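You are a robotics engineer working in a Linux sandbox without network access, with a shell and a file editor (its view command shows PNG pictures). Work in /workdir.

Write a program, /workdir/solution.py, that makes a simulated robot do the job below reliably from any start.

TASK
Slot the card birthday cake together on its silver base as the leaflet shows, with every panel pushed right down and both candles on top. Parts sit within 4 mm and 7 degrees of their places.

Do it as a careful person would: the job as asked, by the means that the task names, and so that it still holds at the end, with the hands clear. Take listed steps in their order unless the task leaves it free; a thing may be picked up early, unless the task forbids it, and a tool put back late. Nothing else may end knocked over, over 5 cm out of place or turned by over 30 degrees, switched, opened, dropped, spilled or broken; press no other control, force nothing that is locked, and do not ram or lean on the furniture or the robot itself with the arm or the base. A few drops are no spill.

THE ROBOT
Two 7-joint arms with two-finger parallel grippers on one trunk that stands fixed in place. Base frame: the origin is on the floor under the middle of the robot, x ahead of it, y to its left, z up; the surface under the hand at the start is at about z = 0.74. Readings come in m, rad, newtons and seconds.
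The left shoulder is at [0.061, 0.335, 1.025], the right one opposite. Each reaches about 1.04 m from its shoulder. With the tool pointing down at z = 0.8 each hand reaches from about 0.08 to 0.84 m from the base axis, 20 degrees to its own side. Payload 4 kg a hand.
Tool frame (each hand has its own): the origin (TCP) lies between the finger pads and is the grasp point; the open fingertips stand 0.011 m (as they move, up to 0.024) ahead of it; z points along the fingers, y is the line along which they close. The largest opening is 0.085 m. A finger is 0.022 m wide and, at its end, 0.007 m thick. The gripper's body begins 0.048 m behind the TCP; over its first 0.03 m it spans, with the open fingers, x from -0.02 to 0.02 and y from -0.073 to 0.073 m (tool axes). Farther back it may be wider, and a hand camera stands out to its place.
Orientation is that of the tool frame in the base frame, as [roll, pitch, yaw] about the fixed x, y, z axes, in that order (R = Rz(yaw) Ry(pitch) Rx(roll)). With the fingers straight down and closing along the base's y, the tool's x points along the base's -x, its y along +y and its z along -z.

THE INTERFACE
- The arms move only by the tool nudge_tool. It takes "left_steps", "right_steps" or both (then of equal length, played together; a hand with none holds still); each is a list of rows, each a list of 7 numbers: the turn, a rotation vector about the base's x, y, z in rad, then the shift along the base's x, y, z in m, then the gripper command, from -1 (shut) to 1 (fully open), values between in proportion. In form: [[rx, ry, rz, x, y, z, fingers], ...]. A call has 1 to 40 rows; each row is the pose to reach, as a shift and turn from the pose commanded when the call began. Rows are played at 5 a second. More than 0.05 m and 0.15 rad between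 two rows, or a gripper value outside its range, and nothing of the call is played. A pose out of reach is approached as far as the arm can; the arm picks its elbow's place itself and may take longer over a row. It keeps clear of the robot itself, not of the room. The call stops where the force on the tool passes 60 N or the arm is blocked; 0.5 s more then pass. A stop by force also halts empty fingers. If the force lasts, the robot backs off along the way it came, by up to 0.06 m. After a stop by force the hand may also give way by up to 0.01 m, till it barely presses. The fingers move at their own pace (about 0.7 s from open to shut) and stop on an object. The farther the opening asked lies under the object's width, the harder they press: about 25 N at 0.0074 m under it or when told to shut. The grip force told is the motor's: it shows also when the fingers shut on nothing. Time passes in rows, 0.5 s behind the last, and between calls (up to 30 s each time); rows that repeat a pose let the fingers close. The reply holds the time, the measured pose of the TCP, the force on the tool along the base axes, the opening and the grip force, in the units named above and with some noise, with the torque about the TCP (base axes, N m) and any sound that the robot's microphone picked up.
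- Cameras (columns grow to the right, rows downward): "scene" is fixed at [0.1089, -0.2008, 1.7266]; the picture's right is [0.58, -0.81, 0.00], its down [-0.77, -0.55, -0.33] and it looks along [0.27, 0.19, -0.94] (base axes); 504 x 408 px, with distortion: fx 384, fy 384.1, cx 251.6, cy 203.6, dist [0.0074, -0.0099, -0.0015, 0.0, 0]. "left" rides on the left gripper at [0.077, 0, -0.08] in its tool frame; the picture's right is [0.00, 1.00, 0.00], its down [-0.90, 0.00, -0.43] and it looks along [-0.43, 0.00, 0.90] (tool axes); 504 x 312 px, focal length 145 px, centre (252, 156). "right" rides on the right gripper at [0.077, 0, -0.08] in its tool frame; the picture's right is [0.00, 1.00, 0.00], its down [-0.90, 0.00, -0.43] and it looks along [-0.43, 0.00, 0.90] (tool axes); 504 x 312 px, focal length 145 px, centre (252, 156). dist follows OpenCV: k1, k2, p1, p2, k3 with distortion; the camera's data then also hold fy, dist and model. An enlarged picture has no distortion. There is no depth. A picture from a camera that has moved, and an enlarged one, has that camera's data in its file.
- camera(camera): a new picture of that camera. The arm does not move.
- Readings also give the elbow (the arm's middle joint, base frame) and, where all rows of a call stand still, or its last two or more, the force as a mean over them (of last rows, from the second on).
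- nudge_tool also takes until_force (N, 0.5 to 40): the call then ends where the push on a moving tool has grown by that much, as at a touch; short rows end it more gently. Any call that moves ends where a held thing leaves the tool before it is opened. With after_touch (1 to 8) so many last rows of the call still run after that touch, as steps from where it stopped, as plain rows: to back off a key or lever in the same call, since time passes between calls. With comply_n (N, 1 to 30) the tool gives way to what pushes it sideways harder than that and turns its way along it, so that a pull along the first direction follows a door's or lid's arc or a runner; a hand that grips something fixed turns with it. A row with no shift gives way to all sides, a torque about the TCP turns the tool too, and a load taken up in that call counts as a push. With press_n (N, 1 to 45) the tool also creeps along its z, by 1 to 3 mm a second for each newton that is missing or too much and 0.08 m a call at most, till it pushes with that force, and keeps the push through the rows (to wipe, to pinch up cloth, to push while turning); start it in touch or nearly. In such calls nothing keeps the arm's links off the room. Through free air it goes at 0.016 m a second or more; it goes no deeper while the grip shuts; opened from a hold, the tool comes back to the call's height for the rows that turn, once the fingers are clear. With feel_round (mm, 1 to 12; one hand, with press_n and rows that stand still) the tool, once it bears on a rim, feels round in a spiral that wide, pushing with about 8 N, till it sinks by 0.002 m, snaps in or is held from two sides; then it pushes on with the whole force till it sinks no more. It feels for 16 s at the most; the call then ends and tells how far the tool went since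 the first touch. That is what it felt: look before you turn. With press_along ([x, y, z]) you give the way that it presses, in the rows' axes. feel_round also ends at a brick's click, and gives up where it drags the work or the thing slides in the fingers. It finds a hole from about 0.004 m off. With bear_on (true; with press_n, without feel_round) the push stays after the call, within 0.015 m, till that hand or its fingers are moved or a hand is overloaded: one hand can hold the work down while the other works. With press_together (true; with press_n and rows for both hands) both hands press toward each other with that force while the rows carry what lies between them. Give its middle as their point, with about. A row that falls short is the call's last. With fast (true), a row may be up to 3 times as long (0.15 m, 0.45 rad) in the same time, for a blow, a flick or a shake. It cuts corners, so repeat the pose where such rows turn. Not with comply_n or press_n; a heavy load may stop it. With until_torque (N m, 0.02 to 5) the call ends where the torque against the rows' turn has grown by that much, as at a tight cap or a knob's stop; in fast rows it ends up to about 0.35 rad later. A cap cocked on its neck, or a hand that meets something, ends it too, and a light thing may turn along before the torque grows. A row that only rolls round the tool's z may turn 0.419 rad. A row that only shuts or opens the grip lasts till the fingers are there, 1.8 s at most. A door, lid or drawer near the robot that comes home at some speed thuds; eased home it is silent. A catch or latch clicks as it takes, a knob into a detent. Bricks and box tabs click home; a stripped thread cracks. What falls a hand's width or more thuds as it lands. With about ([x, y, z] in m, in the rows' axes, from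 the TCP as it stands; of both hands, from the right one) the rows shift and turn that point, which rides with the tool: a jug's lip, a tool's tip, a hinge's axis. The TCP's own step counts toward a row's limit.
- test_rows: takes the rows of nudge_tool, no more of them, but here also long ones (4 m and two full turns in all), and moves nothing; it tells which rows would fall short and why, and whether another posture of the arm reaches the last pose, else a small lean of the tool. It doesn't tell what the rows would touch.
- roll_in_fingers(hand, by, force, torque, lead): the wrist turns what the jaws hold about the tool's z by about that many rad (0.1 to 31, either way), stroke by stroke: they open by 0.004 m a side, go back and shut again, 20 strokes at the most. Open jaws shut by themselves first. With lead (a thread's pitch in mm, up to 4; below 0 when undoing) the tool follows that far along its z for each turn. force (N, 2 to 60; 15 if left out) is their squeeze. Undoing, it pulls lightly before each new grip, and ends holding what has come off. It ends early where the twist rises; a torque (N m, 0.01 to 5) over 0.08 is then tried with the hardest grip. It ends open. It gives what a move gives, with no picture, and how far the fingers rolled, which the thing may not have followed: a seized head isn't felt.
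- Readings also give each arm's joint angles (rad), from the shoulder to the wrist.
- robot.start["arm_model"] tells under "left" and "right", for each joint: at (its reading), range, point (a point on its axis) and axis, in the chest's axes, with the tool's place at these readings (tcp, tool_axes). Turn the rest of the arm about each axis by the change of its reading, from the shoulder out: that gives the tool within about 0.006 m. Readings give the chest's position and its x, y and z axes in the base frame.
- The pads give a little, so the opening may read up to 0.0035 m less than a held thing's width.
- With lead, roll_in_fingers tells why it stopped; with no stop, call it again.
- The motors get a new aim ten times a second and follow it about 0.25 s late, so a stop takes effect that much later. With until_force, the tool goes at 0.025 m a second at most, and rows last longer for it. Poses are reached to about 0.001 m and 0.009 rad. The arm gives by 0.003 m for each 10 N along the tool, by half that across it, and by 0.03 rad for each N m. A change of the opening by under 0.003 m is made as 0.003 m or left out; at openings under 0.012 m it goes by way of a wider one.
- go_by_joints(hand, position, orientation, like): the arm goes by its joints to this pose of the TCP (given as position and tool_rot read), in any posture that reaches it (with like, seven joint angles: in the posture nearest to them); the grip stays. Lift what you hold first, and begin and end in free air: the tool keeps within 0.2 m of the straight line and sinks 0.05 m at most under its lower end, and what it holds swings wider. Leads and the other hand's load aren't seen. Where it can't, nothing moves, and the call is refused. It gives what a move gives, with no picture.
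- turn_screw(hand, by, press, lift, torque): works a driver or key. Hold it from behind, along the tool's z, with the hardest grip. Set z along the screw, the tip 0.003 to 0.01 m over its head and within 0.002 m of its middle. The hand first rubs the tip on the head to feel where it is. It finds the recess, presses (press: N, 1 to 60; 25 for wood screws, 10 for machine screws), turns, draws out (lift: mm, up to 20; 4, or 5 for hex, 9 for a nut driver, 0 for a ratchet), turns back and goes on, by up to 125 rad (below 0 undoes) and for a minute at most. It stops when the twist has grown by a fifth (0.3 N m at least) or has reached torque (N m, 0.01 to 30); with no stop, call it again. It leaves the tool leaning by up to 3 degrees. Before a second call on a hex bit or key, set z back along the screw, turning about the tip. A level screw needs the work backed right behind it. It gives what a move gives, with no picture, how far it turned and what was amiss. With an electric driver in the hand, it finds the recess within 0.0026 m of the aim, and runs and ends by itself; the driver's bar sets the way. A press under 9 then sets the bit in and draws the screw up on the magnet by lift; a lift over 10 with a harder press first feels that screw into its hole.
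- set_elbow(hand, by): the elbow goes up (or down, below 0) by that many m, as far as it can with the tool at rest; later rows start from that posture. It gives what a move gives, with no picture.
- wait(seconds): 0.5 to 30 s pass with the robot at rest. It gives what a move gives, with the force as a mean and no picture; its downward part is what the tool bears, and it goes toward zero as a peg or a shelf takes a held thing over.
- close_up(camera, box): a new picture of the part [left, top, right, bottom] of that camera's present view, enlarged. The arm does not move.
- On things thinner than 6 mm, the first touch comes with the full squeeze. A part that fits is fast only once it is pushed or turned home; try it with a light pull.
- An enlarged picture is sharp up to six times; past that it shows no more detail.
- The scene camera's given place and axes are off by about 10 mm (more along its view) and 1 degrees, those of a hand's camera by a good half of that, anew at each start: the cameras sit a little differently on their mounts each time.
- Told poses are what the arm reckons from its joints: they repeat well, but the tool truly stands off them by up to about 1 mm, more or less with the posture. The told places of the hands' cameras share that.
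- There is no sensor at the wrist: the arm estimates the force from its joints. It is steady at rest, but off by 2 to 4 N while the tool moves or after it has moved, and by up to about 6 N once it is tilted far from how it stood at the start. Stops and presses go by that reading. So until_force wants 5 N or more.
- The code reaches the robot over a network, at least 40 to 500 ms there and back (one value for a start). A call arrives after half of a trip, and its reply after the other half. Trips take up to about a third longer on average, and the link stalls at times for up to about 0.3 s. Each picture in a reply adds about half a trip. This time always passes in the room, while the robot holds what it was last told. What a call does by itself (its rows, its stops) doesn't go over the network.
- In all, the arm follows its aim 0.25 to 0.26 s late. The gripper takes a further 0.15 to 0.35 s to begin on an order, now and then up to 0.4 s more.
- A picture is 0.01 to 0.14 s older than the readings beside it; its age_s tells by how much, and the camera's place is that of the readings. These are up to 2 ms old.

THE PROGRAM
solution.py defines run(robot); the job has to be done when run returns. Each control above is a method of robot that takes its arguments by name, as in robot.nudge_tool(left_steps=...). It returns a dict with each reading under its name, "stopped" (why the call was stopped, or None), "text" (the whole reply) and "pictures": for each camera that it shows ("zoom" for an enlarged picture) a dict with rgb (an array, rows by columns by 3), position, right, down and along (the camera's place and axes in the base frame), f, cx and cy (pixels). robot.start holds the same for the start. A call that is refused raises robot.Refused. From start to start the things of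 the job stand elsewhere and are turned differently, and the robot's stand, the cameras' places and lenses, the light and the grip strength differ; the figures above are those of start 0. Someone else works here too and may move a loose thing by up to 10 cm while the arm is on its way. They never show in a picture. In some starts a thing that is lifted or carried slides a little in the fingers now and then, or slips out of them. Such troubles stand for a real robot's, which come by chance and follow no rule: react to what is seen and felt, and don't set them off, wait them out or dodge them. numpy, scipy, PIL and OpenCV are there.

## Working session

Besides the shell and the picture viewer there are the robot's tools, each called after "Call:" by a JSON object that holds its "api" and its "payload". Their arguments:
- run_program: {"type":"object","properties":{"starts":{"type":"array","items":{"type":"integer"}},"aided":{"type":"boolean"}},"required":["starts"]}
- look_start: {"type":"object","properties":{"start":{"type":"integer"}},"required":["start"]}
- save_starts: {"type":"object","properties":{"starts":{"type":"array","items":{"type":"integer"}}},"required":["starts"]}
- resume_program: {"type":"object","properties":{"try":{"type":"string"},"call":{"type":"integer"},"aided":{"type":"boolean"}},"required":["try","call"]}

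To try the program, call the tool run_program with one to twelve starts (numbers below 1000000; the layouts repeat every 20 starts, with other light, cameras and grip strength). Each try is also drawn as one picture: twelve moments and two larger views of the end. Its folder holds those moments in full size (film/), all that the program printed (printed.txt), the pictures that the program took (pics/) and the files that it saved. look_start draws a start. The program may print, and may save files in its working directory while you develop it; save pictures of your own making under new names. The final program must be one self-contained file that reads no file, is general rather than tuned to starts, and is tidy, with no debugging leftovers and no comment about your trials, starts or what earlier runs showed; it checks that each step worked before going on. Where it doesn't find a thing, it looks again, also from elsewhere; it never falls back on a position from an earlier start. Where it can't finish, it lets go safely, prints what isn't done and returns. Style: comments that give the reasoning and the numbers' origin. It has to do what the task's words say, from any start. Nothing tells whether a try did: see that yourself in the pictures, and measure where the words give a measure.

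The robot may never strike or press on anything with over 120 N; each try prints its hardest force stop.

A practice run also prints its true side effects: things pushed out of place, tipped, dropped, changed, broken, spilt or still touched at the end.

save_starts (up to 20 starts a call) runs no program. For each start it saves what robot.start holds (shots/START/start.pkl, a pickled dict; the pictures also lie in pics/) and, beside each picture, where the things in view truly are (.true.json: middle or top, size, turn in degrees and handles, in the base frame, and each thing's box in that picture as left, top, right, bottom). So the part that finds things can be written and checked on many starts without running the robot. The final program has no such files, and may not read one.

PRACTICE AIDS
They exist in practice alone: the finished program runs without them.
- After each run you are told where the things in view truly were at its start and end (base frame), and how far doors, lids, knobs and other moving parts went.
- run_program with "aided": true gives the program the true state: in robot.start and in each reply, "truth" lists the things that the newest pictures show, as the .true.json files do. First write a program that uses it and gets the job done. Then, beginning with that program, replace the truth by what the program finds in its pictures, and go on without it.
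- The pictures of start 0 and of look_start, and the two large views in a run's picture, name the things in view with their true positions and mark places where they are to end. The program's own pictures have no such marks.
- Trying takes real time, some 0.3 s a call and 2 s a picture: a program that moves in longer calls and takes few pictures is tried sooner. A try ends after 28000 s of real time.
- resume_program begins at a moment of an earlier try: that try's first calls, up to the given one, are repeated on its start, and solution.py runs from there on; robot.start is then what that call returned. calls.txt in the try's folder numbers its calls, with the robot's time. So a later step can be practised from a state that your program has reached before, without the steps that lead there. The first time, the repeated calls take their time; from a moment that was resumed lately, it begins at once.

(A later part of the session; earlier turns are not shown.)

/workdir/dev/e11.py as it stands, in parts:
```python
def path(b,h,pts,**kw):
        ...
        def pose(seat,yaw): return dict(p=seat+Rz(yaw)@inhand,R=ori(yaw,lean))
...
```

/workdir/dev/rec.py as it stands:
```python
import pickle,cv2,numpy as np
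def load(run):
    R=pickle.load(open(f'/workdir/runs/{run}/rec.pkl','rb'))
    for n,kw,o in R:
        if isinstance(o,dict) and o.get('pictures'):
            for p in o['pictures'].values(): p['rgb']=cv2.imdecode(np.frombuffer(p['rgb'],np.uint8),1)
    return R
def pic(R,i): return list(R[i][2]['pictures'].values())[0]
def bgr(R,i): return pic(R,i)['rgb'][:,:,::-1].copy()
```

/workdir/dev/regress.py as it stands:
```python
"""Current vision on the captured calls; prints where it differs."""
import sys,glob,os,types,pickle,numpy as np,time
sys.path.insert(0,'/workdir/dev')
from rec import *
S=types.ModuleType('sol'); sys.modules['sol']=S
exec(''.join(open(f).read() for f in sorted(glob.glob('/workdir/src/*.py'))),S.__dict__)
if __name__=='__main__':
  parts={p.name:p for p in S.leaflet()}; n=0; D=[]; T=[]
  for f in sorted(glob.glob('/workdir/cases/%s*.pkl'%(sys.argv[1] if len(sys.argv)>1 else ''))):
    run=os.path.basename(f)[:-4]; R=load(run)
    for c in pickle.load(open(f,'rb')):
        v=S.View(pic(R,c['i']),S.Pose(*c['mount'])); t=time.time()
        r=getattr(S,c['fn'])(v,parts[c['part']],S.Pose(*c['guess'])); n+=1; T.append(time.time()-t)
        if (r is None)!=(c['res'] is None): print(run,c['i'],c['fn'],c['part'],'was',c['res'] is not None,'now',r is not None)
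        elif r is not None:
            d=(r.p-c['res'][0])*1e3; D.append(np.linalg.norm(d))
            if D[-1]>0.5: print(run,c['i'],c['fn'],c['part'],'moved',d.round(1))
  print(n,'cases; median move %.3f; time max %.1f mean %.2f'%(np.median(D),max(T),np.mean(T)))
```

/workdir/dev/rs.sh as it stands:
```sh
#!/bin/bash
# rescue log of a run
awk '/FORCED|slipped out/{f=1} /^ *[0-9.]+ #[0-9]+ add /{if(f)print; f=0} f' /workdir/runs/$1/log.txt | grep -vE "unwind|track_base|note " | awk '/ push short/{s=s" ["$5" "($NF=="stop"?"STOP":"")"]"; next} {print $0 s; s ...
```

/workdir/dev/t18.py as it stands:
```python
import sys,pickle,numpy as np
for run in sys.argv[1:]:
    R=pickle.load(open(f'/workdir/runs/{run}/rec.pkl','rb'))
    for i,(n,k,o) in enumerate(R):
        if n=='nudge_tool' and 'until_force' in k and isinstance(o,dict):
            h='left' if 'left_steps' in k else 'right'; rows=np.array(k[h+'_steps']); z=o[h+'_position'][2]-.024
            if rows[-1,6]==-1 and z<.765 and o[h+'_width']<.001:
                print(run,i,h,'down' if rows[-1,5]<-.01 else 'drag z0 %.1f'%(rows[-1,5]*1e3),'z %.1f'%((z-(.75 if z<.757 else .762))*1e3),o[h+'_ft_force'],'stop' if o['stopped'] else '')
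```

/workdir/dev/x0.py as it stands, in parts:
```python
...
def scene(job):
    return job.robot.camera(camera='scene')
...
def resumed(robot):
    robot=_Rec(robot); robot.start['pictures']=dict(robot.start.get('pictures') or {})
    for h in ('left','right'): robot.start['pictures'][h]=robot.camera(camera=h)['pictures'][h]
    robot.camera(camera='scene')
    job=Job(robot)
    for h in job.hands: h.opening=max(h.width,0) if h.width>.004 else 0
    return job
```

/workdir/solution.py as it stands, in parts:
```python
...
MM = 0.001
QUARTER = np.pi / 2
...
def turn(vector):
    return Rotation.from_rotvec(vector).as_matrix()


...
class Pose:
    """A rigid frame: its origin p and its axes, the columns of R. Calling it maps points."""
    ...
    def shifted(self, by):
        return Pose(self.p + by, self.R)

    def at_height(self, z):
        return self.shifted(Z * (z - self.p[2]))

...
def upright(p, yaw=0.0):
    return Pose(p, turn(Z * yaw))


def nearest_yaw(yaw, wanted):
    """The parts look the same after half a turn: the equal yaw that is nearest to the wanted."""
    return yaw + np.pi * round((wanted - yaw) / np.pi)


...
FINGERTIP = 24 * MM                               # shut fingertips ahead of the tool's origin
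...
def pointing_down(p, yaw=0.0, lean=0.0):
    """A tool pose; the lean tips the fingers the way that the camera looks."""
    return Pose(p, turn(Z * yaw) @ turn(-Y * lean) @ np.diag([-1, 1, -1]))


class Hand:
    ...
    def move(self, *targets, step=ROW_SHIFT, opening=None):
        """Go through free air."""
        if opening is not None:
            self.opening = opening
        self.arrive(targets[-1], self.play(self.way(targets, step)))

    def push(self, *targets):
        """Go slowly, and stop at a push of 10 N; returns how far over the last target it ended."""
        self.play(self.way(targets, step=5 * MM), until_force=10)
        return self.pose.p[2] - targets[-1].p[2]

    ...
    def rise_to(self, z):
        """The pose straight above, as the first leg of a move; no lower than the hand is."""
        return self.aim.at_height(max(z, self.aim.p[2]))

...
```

```bash
cd /workdir && python dev/t18.py 040_start1 040_start4 040_start7 | cut -c5-; grep track_base runs/040_start1/log.txt | tail -12 | cut -c1-120; dev/rs.sh 040_start7 | cut -c1-170 | head -70
```

```text
start1 51 left down z -0.1 [-1.0, 1.7, 1.7] stop
start1 52 left drag z0 0.8 z 2.3 [0.0, 1.9, 4.9] stop
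start1 64 left down z -0.1 [-0.3, 2.2, 8.5] 
start1 65 left drag z0 4.8 z 2.2 [0.3, -0.3, 5.7] 
start1 77 left down z -0.3 [0.3, 1.1, 1.2] stop
start1 78 left drag z0 0.8 z 2.1 [2.9, -0.6, 3.9] 
start1 87 right down z -0.5 [-1.0, 1.3, 3.0] stop
start1 88 right drag z0 0.8 z 2.0 [-1.4, -1.2, 5.6] 
start1 96 right down z -0.4 [-0.4, -0.4, 4.2] 
start1 97 right drag z0 4.5 z 2.1 [-0.7, 1.1, 2.4] stop
start1 103 right down z 2.4 [0.5, 0.3, 0.0] 
start1 104 right drag z0 1.0 z 3.9 [0.1, 0.2, 0.1] 
start1 110 right down z -0.4 [-2.3, -2.4, 7.1] 
start1 111 right drag z0 4.5 z 1.9 [1.0, 3.0, 1.3] 
start1 117 right down z -0.5 [-1.0, -1.6, 7.3] 
start1 118 right drag z0 4.4 z 1.6 [3.1, -1.3, 3.4] 
start1 124 right down z 2.4 [0.3, 0.7, 0.7] 
start1 125 right drag z0 1.0 z 3.8 [-0.6, 1.1, 0.0] 
start1 131 right down z -4.0 [0.8, 1.4, 0.1] 
start1 132 right drag z0 5.0 z 1.2 [-0.2, 1.3, -1.4] 
start4 52 right down z -0.1 [-0.4, -0.6, 6.1] 
start4 53 right drag z0 4.4 z 2.3 [1.4, -2.8, 6.1] 
start4 63 right down z -0.2 [1.4, -1.1, 5.1] 
start4 64 right drag z0 4.3 z 0.4 [2.2, -0.6, 2.0] 
start7 72 left down z 6.4 [-0.6, -0.3, 0.5] 
start7 73 left drag z0 1.0 z -4.6 [-0.4, -0.7, 0.9] 
start7 79 left down z -3.3 [-0.1, -0.9, 0.5] 
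start7 80 left drag z0 5.0 z 1.6 [-1.2, -0.8, 0.0] 
start7 86 left down z -0.2 [-1.9, 0.2, 6.6] 
start7 87 left drag z0 4.0 z 2.3 [-1.5, -1.6, 3.5] 
start7 93 left down z -3.7 [0.1, -0.5, 0.5] 
start7 94 left drag z0 5.0 z 1.8 [-0.4, -1.7, -0.3] 
start7 102 left down z -0.4 [-1.2, -0.3, 6.1] 
start7 103 left drag z0 3.4 z 0.1 [1.1, -0.7, -0.1] 
start7 111 left down z -0.2 [-1.1, -1.4, 6.5] 
start7 112 left drag z0 4.0 z 2.1 [-0.4, -2.3, 4.3] stop
start7 120 left down z -0.3 [-0.2, -0.2, 5.8] 
start7 121 left drag z0 3.9 z 2.1 [2.1, 1.3, 6.5] 
start7 127 left down z -0.4 [-0.9, -0.7, 5.7] 
start7 128 left drag z0 3.8 z 2.0 [3.1, -2.1, 4.3] 
start7 134 left down z -0.2 [0.7, -0.2, 1.2] stop
start7 135 left drag z0 0.8 z 1.9 [-0.2, -0.8, 2.3] stop
start7 141 left down z -0.3 [-2.4, 0.2, 6.6] 
start7 142 left drag z0 3.9 z 2.0 [1.4, 0.1, 4.3] 
start7 148 left down z -0.3 [-0.7, -1.4, 7.3] 
start7 149 left drag z0 3.9 z 2.2 [0.5, -0.7, 1.6] stop
start7 155 left down z -0.3 [-1.3, -1.0, 6.4] 
start7 156 left drag z0 3.9 z 1.9 [-0.2, -0.1, 3.4] stop
start7 164 left down z -0.4 [-0.9, -0.8, 8.1] 
start7 165 left drag z0 3.8 z 1.9 [2.7, -1.1, 3.8] 
start7 171 left down z -0.5 [-0.1, -0.8, 7.7] 
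start7 172 left drag z0 3.7 z 0.0 [0.8, -0.4, -0.4] 
start7 180 left down z -6.8 [-0.2, -1.2, -0.1] 
start7 181 left drag z0 1.0 z -5.4 [0.1, -1.5, -0.1] 
start7 189 left down z -6.3 [0.0, -1.1, -0.9] 
start7 190 left drag z0 1.0 z -5.6 [-0.5, -0.8, 0.0] 
start7 242 left down z 3.8 [1.3, -1.0, 0.5] 
start7 243 left drag z0 1.0 z 4.8 [0.5, -1.1, -0.3] 
start7 263 left down z -0.4 [-1.1, 0.1, 5.6] 
start7 264 left drag z0 3.8 z 0.8 [0.9, -1.4, -0.5] 
start7 270 left down z -0.1 [-0.9, 0.4, 7.2] 
start7 271 left drag z0 4.1 z 1.1 [0.6, -0.3, 0.4] 
 144.6 #67 track_base None 
 144.6 #69 track_base moved [0.44, 0.97] yaw -0.13 err [-1.1, 0.0, -0.1] tyaw -90.0 ttilt 0 
 178.1 #80 track_base None 
 178.1 #82 track_base moved [-2.92, 0.32] yaw -0.13 err [-1.0, -0.6, -0.1] tyaw -75.0 ttilt 0 
 206.1 #90 track_base None 
 206.1 #92 track_base moved [-1.4, 0.31] yaw -0.13 err [0.6, 0.7, -0.1] tyaw -75.0 ttilt 0 
 222.4 #99 track_base moved [-0.77, -0.72] yaw -0.13 err [-0.2, 0.9, -0.1] tyaw -75.0 ttilt 0 
 237.9 #106 track_base moved [0.08, 0.19] yaw -0.13 err [-0.1, 1.1, -0.1] tyaw -75.0 ttilt 0 
 251.8 #113 track_base moved [-0.24, -0.09] yaw -0.13 err [-0.3, 1.0, -0.1] tyaw -75.0 ttilt 0 
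 268.0 #120 track_base moved [-0.03, 0.21] yaw -0.13 err [-0.4, 1.2, -0.1] tyaw -75.0 ttilt 0 
 284.6 #127 track_base moved [0.02, 0.3] yaw -0.13 err [-0.4, 1.6, -0.1] tyaw -75.0 ttilt 0 
 302.7 #134 track_base moved [-3.23, -2.64] yaw -0.13 err [0.4, 0.9, -0.1] tyaw -73.0 ttilt 0 
 121.7 TROUBLE #64 it slipped out of the fingers
 131.6 #68 match_fallen at [589, 304, 765] up 179 tilt 88 score 0.88 err [0.9, -0.3, 2] tyaw -91.0 ttilt 90 
 132.8 #70 match_fallen at [589, 304, 765] up 179 tilt 88 score 0.88 err [0.7, -0.3, 2] tyaw -91.0 ttilt 90 
 149.7 #74 shove left [567, 387, 757] -> [565, 249] floor False goal [612, 189] cost 177  [-0.2 ] [-0.2 ]
 151.1 #77 match_fallen at [594, 207, 759] up -171 tilt 92 score 0.90 err [0.3, -0.9, 0.9] tyaw -81.0 ttilt 92 
 165.9 #81 shove left [628, 275, 763] -> [583, 256] floor True goal [580, 191] cost 157  [0.1 ] [0.0 ]
 170.4 #84 match_fallen at [582, 196, 758] up -167 tilt 94 score 0.90 err [0.6, -0.4, 1.3] tyaw -76.0 ttilt 94 
 188.5 #88 shove left [538, 140, 751] -> [646, 138] floor True goal [631, 198] cost 139  [3.2 ] [1.7 ]
 193.9 #91 match_fallen at [616, 203, 759] up -150 tilt 92 score 0.91 err [0.6, -0.4, 2] tyaw -60.0 ttilt 93 
 210.6 #95 shove left [630, 264, 763] -> [539, 212] floor True goal [568, 167] cost 93  [-0.3 ] [0.2 ]
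 214.7 #98 match_fallen at [616, 203, 758] up -150 tilt 94 score 0.91 err [1.2, -1.1, 1.4] tyaw -59.0 ttilt 93 
 216.0 #100 match_fallen at [615, 203, 759] up -150 tilt 92 score 0.88 err [1, -0.8, 1.6] tyaw -59.0 ttilt 93 
 232.1 #104 shove left [613, 287, 763] -> [539, 214] floor True goal [595, 165] cost 108  [3.0 ] [0.1 ]
 235.5 #107 match_fallen at [608, 196, 753] up -141 tilt 90 score 0.89 err [0.6, -0.7, 1.5] tyaw -51.0 ttilt 90 
 236.7 #109 match_fallen at [608, 197, 753] up -141 tilt 90 score 0.89 err [0.7, -0.3, 1.6] tyaw -51.0 ttilt 90 
 252.2 #113 shove left [629, 256, 751] -> [540, 215] floor True goal [565, 168] cost 92  [3.2 ] [1.5 STOP]
 256.6 #116 match_fallen at [594, 188, 752] up -139 tilt 92 score 0.90 err [0.4, -0.5, 1.2] tyaw -49.0 ttilt 90 
 257.8 #118 match_fallen at [593, 188, 753] up -139 tilt 90 score 0.90 err [0.3, -0.5, 1.9] tyaw -49.0 ttilt 90 
 274.7 #122 shove left [612, 249, 751] -> [526, 205] floor True goal [554, 160] cost 94  [3.1 ] [1.6 ]
 278.9 #125 match_fallen at [559, 169, 753] up -134 tilt 90 score 0.89 err [0.7, -0.6, 1.8] tyaw -44.0 ttilt 90 
 295.6 #129 shove left [619, 174, 751] -> [539, 220] floor True goal [474, 189] cost 53  [3.0 ] [1.6 ]
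 298.7 #132 match_fallen at [498, 202, 752] up -132 tilt 92 score 0.86 err [0.1, -0.4, 1.2] tyaw -42.0 ttilt 90 
 314.8 #136 shove left [431, 187, 751] -> [499, 152] floor True goal [543, 192] cost 82  [3.2 STOP] [1.3 STOP]
 318.8 #139 match_fallen at [519, 195, 753] up -129 tilt 90 score 0.90 err [-0, -0.6, 1.8] tyaw -39.0 ttilt 90 
 334.2 #143 shove left [562, 228, 751] -> [511, 190] floor True goal [475, 166] cost 83  [3.1 ] [1.5 ]
 338.2 #146 match_fallen at [485, 170, 753] up -134 tilt 90 score 0.89 err [0.9, -0.3, 1.8] tyaw -44.0 ttilt 90 
 353.2 #150 shove left [482, 235, 751] -> [422, 199] floor True goal [458, 153] cost 50  [3.1 ] [1.7 STOP]
 357.6 #153 match_fallen at [469, 158, 753] up -130 tilt 90 score 0.90 err [0.6, -0.1, 1.8] tyaw -40.0 ttilt 90 
 373.4 #157 shove left [533, 161, 751] -> [459, 196] floor True goal [399, 172] cost 9  [3.1 ] [1.4 STOP]
 376.5 #160 match_fallen at [437, 172, 753] up -128 tilt 90 score 0.90 err [1, -0.5, 1.7] tyaw -38.0 ttilt 90 
 377.9 #162 match_fallen at [437, 172, 753] up -128 tilt 88 score 0.90 err [0.9, -0.3, 2.1] tyaw -38.0 ttilt 90 
 393.5 #166 shove left [496, 184, 751] -> [437, 209] floor True goal [393, 180] cost 8  [3.0 ] [1.5 ]
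 396.7 #169 match_fallen at [397, 189, 753] up -127 tilt 90 score 0.91 err [0.1, -0.6, 1.8] tyaw -37.0 ttilt 90 
 411.5 #173 shove left [369, 261, 751] -> [336, 217] floor True goal [389, 169] cost 6  [2.9 ] [-0.3 ]
 411.5 TROUBLE #176 the base is not in view
 415.2 #178 match_fallen at [396, 186, 753] up -120 tilt 90 score 0.90 err [0.2, -0.3, 1.8] tyaw -30.0 ttilt 90 
 429.5 #182 shove left [360, 255, 744] -> [339, 218] floor False goal [393, 171] cost 3  [-0.4 ] [0.0 ]
 429.5 TROUBLE #185 the base is not in view
 432.9 #187 match_fallen at [400, 180, 753] up -89 tilt 90 score 0.90 err [0.7, -0.3, 1.6] tyaw 1.0 ttilt 90 
 446.4 #191 shove left [339, 150, 744] -> [330, 185] floor False goal [394, 191] cost 3  [0.1 ] [-0.2 ]
 448.2 #194 match_fallen at [392, 183, 753] up -111 tilt 90 score 0.91 err [0.7, -0.6, 1.7] tyaw -21.0 ttilt 90 
 467.8 TROUBLE #200 it slipped out of the fingers [1.4 ] [1.4 STOP]
 472.6 TROUBLE #201 the fingers did not get it off the board
 478.7 #204 match_fallen None 
 480.1 #206 match_fallen at [391, 185, 753] up -109 tilt 90 score 0.90 err [1, -1, 1.6] tyaw -19.0 ttilt 90 
 499.3 TROUBLE #212 it slipped out of the fingers [1.7 ] [1.2 STOP]
 504.1 TROUBLE #213 the fingers did not get it off the board
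 510.2 #216 match_fallen None 
 511.6 #218 match_fallen at [389, 187, 753] up -106 tilt 90 score 0.90 err [0.3, -0.3, 1.7] tyaw -16.0 ttilt 90 
 535.8 #225 scoop left width 2.2  [1.6 ] [1.0 STOP]
 542.6 #228 match_held from guess [-0.1, -0.6, -0.8] tilt -3.4 err [-0.3, -0.6, 0.9] tyaw 180.0 ttilt 3 
 555.1 STOP #236 stopped in row 4 (left hand): the held thing left the tool; the commanded pose is now the measured one [4.2 ] [0.4 ]
 555.1 TROUBLE #236 it slipped out of the fingers
 562.0 #240 match_fallen at [546, 133, 759] up -89 tilt 80 score 0.90 err [0.6, -0.7, 2] tyaw -179.0 ttilt 80 
 580.7 #244 shove left [612, 107, 754] -> [478, 139] floor False goal [418, 187] cost 34  [0.2 ] [0.2 ]
 584.8 #247 match_fallen None 
 586.5 #249 match_fallen None 
 589.2 #251 match_fallen None 
 593.1 #253 match_fallen None 
 596.5 #255 match_fallen None 
 599.7 #257 match_fallen None 
 601.6 #259 match_fallen at [536, 141, 753] up -96 tilt 88 score 0.88 err [1, -0.5, 2.1] tyaw 174.0 ttilt 90 
 602.9 #261 match_fallen at [536, 141, 753] up -96 tilt 90 score 0.90 err [1.1, -0.3, 1.9] tyaw 174.0 ttilt 90 
 622.0 #265 shove left [619, 121, 751] -> [482, 135] floor True goal [410, 161] cost 23  [3.0 ] [0.4 ]
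 626.4 #268 match_fallen at [412, 161, 753] up -101 tilt 90 score 0.89 err [0.4, -0.9, 1.5] tyaw 169.0 ttilt 90 
 641.7 #272 shove left [491, 125, 751] -> [444, 134] floor True goal [393, 166] cost 3  [3.3 ] [0.4 ]
 645.8 #275 match_fallen at [402, 164, 753] up -103 tilt 90 score 0.90 err [1, -0.5, 1.7] tyaw 167.0 ttilt 90 
 665.3 TROUBLE #281 it slipped out of the fingers [2.1 ] [1.0 STOP]
 670.1 TROUBLE #282 the fingers did not get it off the board
 676.2 #285 match_fallen None 
```

```bash
cd /workdir && cat dev/x0.py; dev/rs.sh 040_start7 | cut -c1-170 | tail -n +71; for s in 11 12; do echo == $s; dev/rs.sh 040_start$s | cut -c1-170 | grep -v "None" | head -30; done
```

```text
# ======== dev helpers (aided) ========
def tr(name,near=None):
    T=[t for t in _ST['truth'] if t['name'].startswith(name)]
    if not T: return None
    return T[0] if near is None else min(T,key=lambda t:length(np.array(t['centre'])-near))
def st(name,near=None):
    t=tr(name,near); return t and (t['centre'],t['yaw'],t['tilt'],t['foot_top_z'])
def scene(job):
    return job.robot.camera(camera='scene')
def quick_job(robot):
    job=Job(robot); job.base=upright(np.array(tr('slotted')['centre'])+Z*.006)
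    return job
def true_take(job,part,t,yaw=None):
    hand=job.worker
    pose=upright([*t['centre'][:2],job.base.p[2]-BASE_THICKNESS+part.tab],np.radians(t['yaw']))
    pose=upright(pose.p,nearest_yaw(pose.yaw,hand.side*2.5*QUARTER if yaw is None else yaw))
    assert job.take(part,pose); return pose
def lay(job,part,foot,yaw):
    """stand the held part at foot and tip it over so that its top points along yaw"""
    hand=job.worker; u=turn(Z*yaw)@X
    pose=upright([foot[0],foot[1],job.base.p[2]-BASE_THICKNESS+part.tab+.001],nearest_yaw(yaw+QUARTER,hand.neutral))
    job.carry(part,pose); hand.move(job.holding_at(pose))
    piv=pose(-Z*part.tab); R=turn(np.cross(Z,u)*.45); T=Pose(piv-R@piv,R)
    hand.move(job.holding_at(T*pose)); hand.held=None; hand.set_fingers(.03)
    hand.move(hand.aim*Pose(-Z*.05)); hand.move(hand.aim.shifted(Z*.1))
def goj(hand,tool,like):
    r=hand.robot.go_by_joints(hand=hand.name,position=tool.p.tolist(),orientation=Rotation.from_matrix(tool.R).as_euler('xyz').tolist(),like=like)
    hand.read(r); hand.arrive(tool,r['stopped'])
def resumed(robot):
    robot=_Rec(robot); robot.start['pictures']=dict(robot.start.get('pictures') or {})
    for h in ('left','right'): robot.start['pictures'][h]=robot.camera(camera=h)['pictures'][h]
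    robot.camera(camera='scene')
    job=Job(robot)
    for h in job.hands: h.opening=max(h.width,0) if h.width>.004 else 0
    return job
 677.7 #287 match_fallen at [402, 164, 753] up -103 tilt 90 score 0.91 err [0.1, -0.6, 1.7] tyaw 167.0 ttilt 90 
 697.0 TROUBLE #293 it slipped out of the fingers [2.2 ] [1.3 STOP]
 701.8 TROUBLE #294 the fingers did not get it off the board
 707.9 #297 match_fallen None 
 709.5 #299 match_fallen None 
 711.3 #301 match_fallen at [402, 164, 753] up -103 tilt 90 score 0.90 err [-0.1, -0.5, 1.8] tyaw 167.0 ttilt 90 
 730.6 TROUBLE #307 it slipped out of the fingers [2.3 ] [1.2 STOP]
 735.4 TROUBLE #308 the fingers did not get it off the board
 741.5 #311 match_fallen None 
 742.9 #313 match_fallen at [403, 164, 753] up -103 tilt 90 score 0.90 err [0.3, -0.1, 1.8] tyaw 167.0 ttilt 90 
 762.1 TROUBLE #319 it slipped out of the fingers [2.4 ] [0.7 STOP]
 766.9 TROUBLE #320 the fingers did not get it off the board
 766.9 TROUBLE #320 the medium pink panel would not go into its place
== 11
  97.5 FORCED DROP #42 row 2 of 12 at [540, 165, 979]
  99.0 TROUBLE #43 forced
 109.9 #47 match_fallen at [523, 208, 793] up 180 tilt 44 score 0.73 err [-1, 0.6, 1.5] tyaw -90.0 ttilt 44 
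 111.9 #49 match_fallen at [523, 208, 793] up 180 tilt 44 score 0.72 err [-0.9, 1, 1.5] tyaw -90.0 ttilt 44 
 129.1 #53 shove left [511, 299, 786] -> [511, 161] floor False goal [526, 82] cost 206  [-0.1 ] [-0.2 ]
 131.5 #56 match_fallen at [532, 121, 774] up -163 tilt 66 score 0.78 err [-0.8, 1.3, 1.9] tyaw -76.0 ttilt 67 
 133.4 #58 match_fallen at [532, 121, 773] up -163 tilt 66 score 0.79 err [-0.6, 1.1, 1.6] tyaw -76.0 ttilt 67 
 150.3 #62 shove left [463, 141, 786] -> [525, 38] floor False goal [577, 72] cost 157  [-0.5 ] [-0.1 ]
 153.5 #65 match_fallen at [541, 115, 768] up -152 tilt 78 score 0.81 err [-0.8, 0.8, 0.9] tyaw -63.0 ttilt 77 
 171.1 #75 match_fallen at [542, 116, 768] up -152 tilt 76 score 0.80 err [-0.2, 0.9, 1.2] tyaw -63.0 ttilt 77 
 234.3 TROUBLE #105 it is out of sight
 265.5 REFUSED go_by_joints it found no way there; nothing moved
== 12
  83.9 FORCED DROP #42 row 4 of 12 at [566, 280, 980]
  85.0 TROUBLE #43 forced
 102.3 #55 match_fallen at [567, 381, 796] up -180 tilt 40 score 0.72 err [0.6, -0.5, 0.2] tyaw -90.0 ttilt 40 
 115.0 #59 shove left [526, 421, 825] -> [554, 311] floor False goal [617, 292] cost 171  [-0.3 ] [0.5 ]
 150.0 TROUBLE #88 it is out of sight
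 179.6 #117 retrieve tall pink panel False 
 190.8 #122 survey tall pink panel [([-22, 290], -90), ([57, 257], -80), ([-71, 290], -90), ([-126, 290], -90)] 
 202.7 #132 survey tall pink panel [] 
 206.0 #135 survey tall pink panel [([-23, 290], -90), ([56, 256], -80), ([-74, 289], -90), ([-127, 289], -90)] 
 216.7 #145 survey tall pink panel [] 
 220.3 #148 survey tall pink panel [([-21, 290], -90), ([58, 256], -78), ([-69, 290], -89), ([-121, 289], -90)] 
 231.5 #158 survey tall pink panel [] 
 475.4 REFUSED go_by_joints it found no way there; nothing moved
```

```bash
cd /workdir && python - <<'E'
import glob,pickle,numpy as np
for d in sorted(glob.glob('runs/0*')):
    if d[5:8]<'010' or d[5:8] in('029','030','031','035','036','037'): continue
    try: R=pickle.load(open(d+'/rec.pkl','rb'))
    except Exception: continue
    last=None
    for i,r in enumerate(R):
        n,k,o=r[:3]
        if isinstance(o,dict) and o.get('stopped') and 'left the tool' in o['stopped']:
            h='left' if 'left_steps' in k else 'right' if 'right_steps' in k else k.get('hand')
            rows=np.array(k.get(h+'_steps',[[0]*7]))
            if rows[:,6].max()>-.9: continue
            print(d[5:],i,h,o[h+'_position'],o['stopped'][:22],len(rows),'prev',R[i-1][0],R[i-2][0])
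E
```

```text
014_start2 96 left [0.4569, 0.1072, 0.9555] stopped in row 11 (lef 15 prev nudge_tool nudge_tool
014_start28 76 left [0.5415, 0.3033, 0.8541] stopped in row 4 (left 4 prev nudge_tool nudge_tool
014_start30 97 left [0.4836, 0.2555, 0.8252] stopped in row 4 (left 4 prev nudge_tool nudge_tool
014_start30 128 left [0.4774, 0.1512, 0.928] stopped in row 8 (left 15 prev nudge_tool nudge_tool
027_start28 59 left [0.5961, 0.0969, 0.9524] stopped in row 10 (lef 12 prev nudge_tool nudge_tool
028_start102 249 right [0.3278, -0.026, 0.9297] stopped in row 5 (righ 17 prev nudge_tool nudge_tool
028_start105 37 left [0.4143, -0.0347, 0.978] stopped in row 12 (lef 12 prev nudge_tool nudge_tool
028_start106 297 right [0.3273, -0.0755, 0.932] stopped in row 5 (righ 17 prev nudge_tool nudge_tool
028_start110 69 left [0.598, 0.2357, 0.954] stopped in row 5 (left 12 prev nudge_tool nudge_tool
040_start7 64 left [0.5968, 0.2739, 0.9523] stopped in row 5 (left 12 prev nudge_tool nudge_tool
040_start7 236 left [0.5458, 0.1619, 0.962] stopped in row 4 (left 15 prev nudge_tool nudge_tool
```

```bash
cd /workdir && python - <<'E'
import pickle,numpy as np
R=pickle.load(open('runs/040_start7/rec.pkl','rb'))
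for i in list(range(195,202))+list(range(219,237)):
    n,k,o=R[i]
    if 'left_position' in o: print(i,n,len(k.get('left_steps',[])),o['left_position'],o['left_tool_rot'],o['left_width'],o['left_ft_force'],o['left_joint angles'] if i<202 else '',(o['stopped'] or '')[:50])
E
cat dev/t12.py | head -40
```

```text
195 go_by_joints 0 [0.566, 0.3051, 1.0625] [3.141, 0.0, 0.003] 0.0 [-0.2, -1.3, 0.4] [0.269, 0.487, 0.391, 1.189, -0.18, 1.499, 0.089] 
196 nudge_tool 32 [0.3587, 0.1289, 0.7892] [2.18, -0.002, 2.923] 0.0129 [0.1, -2.2, 1.2] [0.953, 1.044, -0.192, 1.607, 0.698, 1.445, 1.791] 
197 nudge_tool 8 [0.3587, 0.1271, 0.7611] [2.183, 0.0, 2.922] 0.0137 [0.8, -4.3, 5.9] [0.958, 1.101, -0.187, 1.59, 0.71, 1.41, 1.766] 
198 nudge_tool 7 [0.3585, 0.1335, 0.7635] [2.18, -0.004, 2.923] 0.0129 [0.6, -0.4, 3.5] [0.963, 1.091, -0.166, 1.609, 0.702, 1.395, 1.775] stopped in row 4 (left hand): the force on the too
199 nudge_tool 1 [0.3589, 0.133, 0.7618] [2.18, -0.004, 2.923] 0.0 [0.8, -1.4, 1.8] [0.963, 1.094, -0.166, 1.606, 0.702, 1.395, 1.773] 
200 nudge_tool 19 [0.3583, 0.1333, 0.8493] [2.18, -0.004, 2.923] 0.0 [0.6, -1.9, 0.7] [0.944, 0.916, -0.199, 1.635, 0.674, 1.522, 1.854] 
201 nudge_tool 21 [0.4654, 0.1649, 0.9912] [-3.136, 0.005, -1.571] 0.0 [-0.5, -0.8, -0.2] [0.379, 0.356, -0.014, 1.602, 0.014, 1.182, 1.173] 
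219 go_by_joints 0 [0.5653, 0.3056, 1.0623] [-3.14, 0.003, 0.004] 0.0 [-0.4, -1.4, -0.2]  
220 nudge_tool 32 [0.3587, 0.1303, 0.789] [2.178, 0.0, 2.924] 0.0129 [0.6, -1.7, 3.2]  
221 nudge_tool 8 [0.3585, 0.1289, 0.7613] [2.182, 0.0, 2.923] 0.0133 [0.6, -3.9, 6.2]  
222 nudge_tool 7 [0.3591, 0.1444, 0.7633] [2.178, 0.0, 2.925] 0.0129 [2.2, -0.7, 4.0]  stopped in row 6 (left hand): the force on the too
223 nudge_tool 1 [0.3586, 0.1435, 0.7628] [2.174, 0.0, 2.925] 0.0044 [1.6, -1.0, 5.2]  
224 nudge_tool 19 [0.3585, 0.1433, 0.8498] [2.18, 0.0, 2.923] 0.0022 [0.2, -1.8, 1.0]  
225 nudge_tool 20 [0.4655, 0.1638, 0.9914] [-3.138, 0.003, -1.578] 0.0022 [-0.4, -1.4, -0.6]  
226 nudge_tool 14 [0.5815, 0.015, 0.9624] [3.142, -0.07, 0.002] 0.0022 [0.0, -1.1, -0.2]  
227 nudge_tool 0 [0.5814, 0.0154, 0.9624] [3.142, -0.07, 0.002] 0.0022 [0.5, -0.7, 0.7]  
229 nudge_tool 7 [0.5583, 0.1652, 0.9638] [-3.141, -0.127, 0.007] 0.0022 [0.5, -1.2, -0.7]  
230 nudge_tool 3 [0.5588, 0.1653, 0.8715] [-3.141, -0.127, 0.007] 0.0022 [0.8, -1.6, 0.1]  
231 nudge_tool 8 [0.5588, 0.1643, 0.8417] [3.14, -0.126, 0.007] 0.0022 [-1.3, -2.0, 7.8]  
232 nudge_tool 1 [0.5588, 0.1643, 0.8418] [3.14, -0.126, 0.015] 0.0022 [0.2, -2.5, 0.8]  
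233 nudge_tool 1 [0.5588, 0.1642, 0.8418] [3.14, -0.126, 0.015] 0.0118 [0.2, -2.6, 0.4]  
234 nudge_tool 5 [0.5452, 0.1657, 0.831] [3.14, -0.002, 0.007] 0.0118 [-0.1, -0.8, 0.9]  
235 nudge_tool 1 [0.5452, 0.1657, 0.8309] [3.14, 0.0, 0.007] 0.0022 [-0.3, -0.9, 0.7]  
236 nudge_tool 15 [0.5458, 0.1619, 0.962] [3.142, 0.002, 0.042] 0.0 [1.1, -1.5, 0.1]  stopped in row 4 (left hand): the held thing left 
import sys; sys.path.insert(0,'/workdir/dev')
from regress import *
import cv2
parts={p.name:p for p in S.leaflet()}; ims=[]
def true_clutter(R,c):
    T=R[0][2]['truth']; B=np.array(c['base']); z=B[2]-.012
    G=S.grid([B[0],B[1],z],.48,.002).reshape(-1,3); d=G-B
    board=G[(d[:,0]>-.185)&(d[:,0]<.135)&(abs(d[:,1])<.4)]
    things=[G[S.length(d[:,:2])<.085]+[0,0,.012]]
    mine=[t for t in T if t['name'].startswith(c['part'][:9])]; mine=max(mine,key=lambda t:t['centre'][0])
    for t in T:
        p=[p for p in S.leaflet() if t['name'].startswith(p.name[:9]) or p.name in t['name']]
        if not p: continue
        p=p[0]; pose=S.upright([*t['centre'][:2],z+p.tab],np.pi/2); hw=.04 if p.tiers else .014
        H=S.grid([0,0,.012-p.tab],.04,.001).reshape(-1,3); things.append(pose(H[(abs(H[:,0])<=hw)&(abs(H[:,1])<=.011)]))
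        if t is not mine: things.append(pose(p.outline()))
    cl=S.Clutter(board,things); cl.points=board; return cl
if __name__=='__main__':
 for d in sorted(glob.glob('/workdir/runs/%s_start*'%sys.argv[1])):
    run=os.path.basename(d); R=load(run)
    for c in pickle.load(open(d+'/fell.pkl','rb')):
        p=parts[c['part']]; t=c['t']; row=[]
        for i in c['idx']:
            v=S.View(pic(R,i),S.Pose(*c['mount'])); t0=time.time()
            cl=true_clutter(R,c); r=S.match_fallen(v,p,cl); im=bgr(R,i)
            s='None'
            if r:
                for u in v.project(r(p.outline())): cv2.circle(im,tuple(np.round(u).astype(int)),1,(0,255,0),-1)
                s='err %s tilt %.0f (%s) icing %.2f score %.2f'%(np.round((r(S.Z*(p.height-p.tab)/2)-t['centre'])*1e3,1),np.degrees(np.arccos(r.R[2,2])),t['tilt'],S.match_print(v,p,[r])[0],S.match_fallen.score)
            print(run,p.name,i,s,'%.1fs'%(time.time()-t0)); row.append(im)
        ims.append(np.hstack(row))
 for k in range(0,len(ims),4): cv2.imwrite('/workdir/view/f%d.png'%(k//4),np.vstack(ims[k:k+4]))
```

```bash
cd /workdir && cat > dev/x6.py <<'E'

def run(robot):
    job=resumed(robot); job.base=upright([.565,.015,.762]); hand=job.hands[0]
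    def card():
        scene(job); t=[t for t in _ST['truth'] if t['name'].startswith('medium pink') and t['tilt']>60][0]
        return np.array(t['centre']),t['yaw']
    sgn=1
    for how,skim,lean in (('narrow',.8,0),('narrow',.8,0),('narrow',.3,0),('narrow',.3,0),('narrow',.8,.06),('narrow',.8,.06),('pad',.8,.08),('pad',.8,.08),('back',-.3,0),('back',.3,.1),('narrow',1.3,0),('narrow',1.3,0)):
        c,yaw=card(); a=np.radians(yaw); u=np.array([np.cos(a),np.sin(a),0]); v=np.cross(Z,u)
        if v[0]<0: v=-v     # v: towards the tab
        d=-v*sgn; sgn=-sgn
        w=.04 if how=='pad' else 0
        half={'narrow':.011,'back':.007,'pad':-w/2}[how]
        ang=np.arctan2(d[1],d[0]); ty=nearest_yaw(ang+(0 if how=='narrow' else QUARTER),hand.neutral)
        lead=c-d*(.0355+.006); lead[2]=.75
        R=turn(np.cross(Z,d)*lean)@pointing_down([0,0,0],ty).R if how!='pad' else turn(-np.cross(Z,d)*lean)@pointing_down([0,0,0],ty).R
        Q=R@pointing_down([0,0,0],ty).R.T
        T=Pose(lead-Q@(d*half)-R@[0,0,FINGERTIP],R)
        hand.move(hand.rise_to(.9),T.at_height(.9),T.shifted(Z*.01),opening=w)
        hand.push(T.shifted(-Z*.004)); z0=hand.pose.p[2]; z=z0+skim*MM
        hand.push(T.at_height(z),T.at_height(z),T.at_height(z).shifted(d*.026)); o=_ST['last']
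        dz=hand.pose.p[2]-z0; went=(hand.pose.p-T.p)@d
        hand.move(hand.aim.shifted(Z*.002-d*.003),hand.aim.shifted(Z*.03)); hand.move(hand.aim.at_height(1.0))
        c2,yaw2=card()
        print(how,skim,lean,'touch %.1f end dz %.1f went %.1f card %.1f side %.1f yaw %.0f'%((z0-T.p[2])*1e3,dz*1e3,went*1e3,(c2-c)@d*1e3,(c2-c)@u*1e3,yaw2-yaw),o['left_ft_force'])
E
cat src/*.py dev/wrap.py dev/x0.py dev/x6.py > solution.py
```

```text
(no output)
```

Call:
{"api": "resume_program", "payload": {"try": "040_start7", "call": 146, "aided": true}}

```text
start 7: the program ran to its end; ended at 457 s after 87 calls; force stops 0; side effects: none; picture: runs/041_start7/film.png
truly, at the start (base frame, m): low pink card panel middle [0.428, 0.305, 0.771], turned -90.0 degrees; medium pink card panel middle [0.597, 0.305, 0.785], turned -90.0 degrees; tall pink card panel middle [0.653, 0.305, 0.798], turned -90.0 degrees; medium pink card panel middle [0.541, 0.305, 0.785], turned -90.0 degrees; low pink card panel middle [0.484, 0.305, 0.771], turned -90.0 degrees; low cream card panel middle [0.484, -0.275, 0.767], turned -90.0 degrees; medium cream card panel middle [0.54, -0.275, 0.781], turned -90.0 degrees; tall cream card panel middle [0.652, -0.275, 0.794], turned -90.0 degrees; medium cream card panel middle [0.596, -0.275, 0.781], turned -90.0 degrees; low cream card panel middle [0.428, -0.275, 0.767], turned -90.0 degrees; card candle middle [0.425, 0.055, 0.777], turned -90.0 degrees; card candle middle [0.425, -0.025, 0.777], turned -90.0 degrees; slotted silver base middle [0.565, 0.015, 0.756], turned -90.0 degrees; blue project board middle [0.54, 0.015, 0.751], turned -90.0 degrees; birthday cake leaflet middle [0.851, -0.047, 0.873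], turned -95.0 degrees
truly, at the end (base frame, m): low pink card panel middle [0.428, 0.305, 0.771], turned -90.0 degrees; medium pink card panel middle [0.486, 0.171, 0.751], turned -44.0 degrees; tall pink card panel middle [0.565, 0.015, 0.801], turned -90.0 degrees; medium pink card panel middle [0.54, 0.305, 0.785], turned -90.0 degrees; low pink card panel middle [0.484, 0.305, 0.771], turned -90.0 degrees; low cream card panel middle [0.484, -0.275, 0.767], turned -90.0 degrees; medium cream card panel middle [0.54, -0.275, 0.781], turned -90.0 degrees; tall cream card panel middle [0.652, -0.275, 0.794], turned -90.0 degrees; medium cream card panel middle [0.596, -0.275, 0.781], turned -90.0 degrees; low cream card panel middle [0.428, -0.275, 0.767], turned -90.0 degrees; card candle middle [0.425, 0.055, 0.777], turned -90.0 degrees; card candle middle [0.425, -0.025, 0.777], turned -90.0 degrees; slotted silver base middle [0.565, 0.015, 0.756], turned -90.0 degrees; blue project board middle [0.54, 0.015, 0.751], turned -90.0 degrees
narrow 0.8 0 touch -0.3 end dz 0.6 went 26.3 card 19.8 side -0.3 yaw 0 [-0.7, 0.8, -0.3]
narrow 0.8 0 touch -0.3 end dz 0.9 went 26.1 card 20.5 side 1.1 yaw 0 [-0.3, -1.1, -0.7]
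narrow 0.3 0 touch -0.1 end dz -0.1 went 26.0 card 19.8 side -0.3 yaw 0 [0.8, -0.4, -0.2]
narrow 0.3 0 touch -0.3 end dz 0.1 went 25.9 card 20.5 side -0.3 yaw 0 [-1.5, -1.3, 1.0]
narrow 0.8 0.06 touch -0.3 end dz 0.8 went 25.9 card 20.5 side 0.3 yaw 0 [-0.5, -0.6, 0.2]
narrow 0.8 0.06 touch -0.3 end dz 0.3 went 26.0 card 21.2 side 0.4 yaw 0 [0.1, -1.5, -0.8]
pad 0.8 0.08 touch -1.7 end dz 0.3 went 26.0 card 20.5 side 0.3 yaw 0 [-0.4, -0.5, 0.3]
pad 0.8 0.08 touch -1.3 end dz 0.7 went 26.4 card 20.5 side -0.3 yaw 0 [0.2, -1.3, 0.9]
back -0.3 0 touch -0.3 end dz 0.0 went 25.4 card 19.1 side 0.4 yaw 0 [1.3, -0.1, 2.2]
back 0.3 0.1 touch -0.6 end dz 0.4 went 25.8 card 19.8 side -1.1 yaw 0 [-0.5, -1.1, -1.1]
narrow 1.3 0 touch -0.3 end dz 1.1 went 26.0 card 19.8 side 1.1 yaw 0 [-0.2, -0.4, -0.1]
narrow 1.3 0 touch -0.4 end dz 1.0 went 26.5 card 20.5 side -0.3 yaw 0 [-0.6, -0.6, 0.5]
```

```bash
cd /workdir && cat dev/regress.py | head -30; sed -n '/#65 match_fallen/,/#80 /p' runs/040_start11/log.txt | cut -c1-150; python - <<'E'
import sys; sys.path.insert(0,'dev')
import pickle,cv2,numpy as np
def im(run,i):
    R=pickle.load(open(f'runs/{run}/rec.pkl','rb')); p=list(R[i][2]['pictures'].values())[0]
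    return cv2.resize(cv2.imdecode(np.frombuffer(p['rgb'],np.uint8),1)[...,::-1],(500,440))
cv2.imwrite('view/a.png',np.vstack([np.hstack([im('040_start11',65),im('040_start11',67),im('040_start1',136)]),np.hstack([im('040_start12',62),im('040_start12',64),im('040_start7',247)])]))
E
```

```text
"""Current vision on the captured calls; prints where it differs."""
import sys,glob,os,types,pickle,numpy as np,time
sys.path.insert(0,'/workdir/dev')
from rec import *
S=types.ModuleType('sol'); sys.modules['sol']=S
exec(''.join(open(f).read() for f in sorted(glob.glob('/workdir/src/*.py'))),S.__dict__)
if __name__=='__main__':
  parts={p.name:p for p in S.leaflet()}; n=0; D=[]; T=[]
  for f in sorted(glob.glob('/workdir/cases/%s*.pkl'%(sys.argv[1] if len(sys.argv)>1 else ''))):
    run=os.path.basename(f)[:-4]; R=load(run)
    for c in pickle.load(open(f,'rb')):
        v=S.View(pic(R,c['i']),S.Pose(*c['mount'])); t=time.time()
        r=getattr(S,c['fn'])(v,parts[c['part']],S.Pose(*c['guess'])); n+=1; T.append(time.time()-t)
        if (r is None)!=(c['res'] is None): print(run,c['i'],c['fn'],c['part'],'was',c['res'] is not None,'now',r is not None)
        elif r is not None:
            d=(r.p-c['res'][0])*1e3; D.append(np.linalg.norm(d))
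            if D[-1]>0.5: print(run,c['i'],c['fn'],c['part'],'moved',d.round(1))
  print(n,'cases; median move %.3f; time max %.1f mean %.2f'%(np.median(D),max(T),np.mean(T)))
 153.5 #65 match_fallen at [541.0, 115.0, 768.0] up -152 tilt 78 score 0.81 err [-0.8, 0.8, 0.9] tyaw -63.0 ttilt 77 
 155.8 #66 unwind left off [0.0, -0.0, 0.5] q [0.723, 0.401, 0.346, 1.545, -0.143, 1.218, -0.356] 
 155.8 #67 match_fallen None 
 157.8 #68 unwind left off [-0.1, -0.0, 0.2] q [0.857, 0.41, 0.384, 1.539, -0.159, 1.223, -0.45] 
 157.8 #69 match_fallen None 
 161.1 #70 unwind left off [-0.2, 0.3, 0.3] q [0.258, 0.471, 0.4, 1.213, -0.18, 1.492, 0.113] 
 164.7 #71 unwind right off [-0.8, 0.3, 0.3] q [0.831, 0.6, 0.391, 1.227, -0.222, 1.358, -0.454] 
 164.7 #72 match_fallen None 
 168.9 #73 unwind right off [0.3, -0.7, 0.4] q [-0.084, 0.534, 0.412, 1.114, -0.206, 1.534, 0.452] 
 171.1 #74 unwind left off [-0.0, -0.3, 0.2] q [0.499, 0.428, 0.204, 1.492, -0.089, 1.232, -0.286] 
 171.1 #75 match_fallen at [542.0, 116.0, 768.0] up -152 tilt 76 score 0.80 err [-0.2, 0.9, 1.2] tyaw -63.0 ttilt 77 
 173.3 #76 unwind left off [0.3, -0.5, 0.6] q [0.679, 0.401, 0.281, 1.538, -0.115, 1.218, -0.382] 
 173.3 #77 match_fallen None 
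 176.4 #78 unwind left off [0.2, 0.3, -0.3] q [0.239, 0.469, 0.367, 1.211, -0.166, 1.491, 0.103] 
 180.3 #79 unwind right off [0.0, 0.1, 0.3] q [0.997, 0.497, 0.496, 1.422, -0.239, 1.283, -0.482] 
 180.3 #80 match_fallen None 
```

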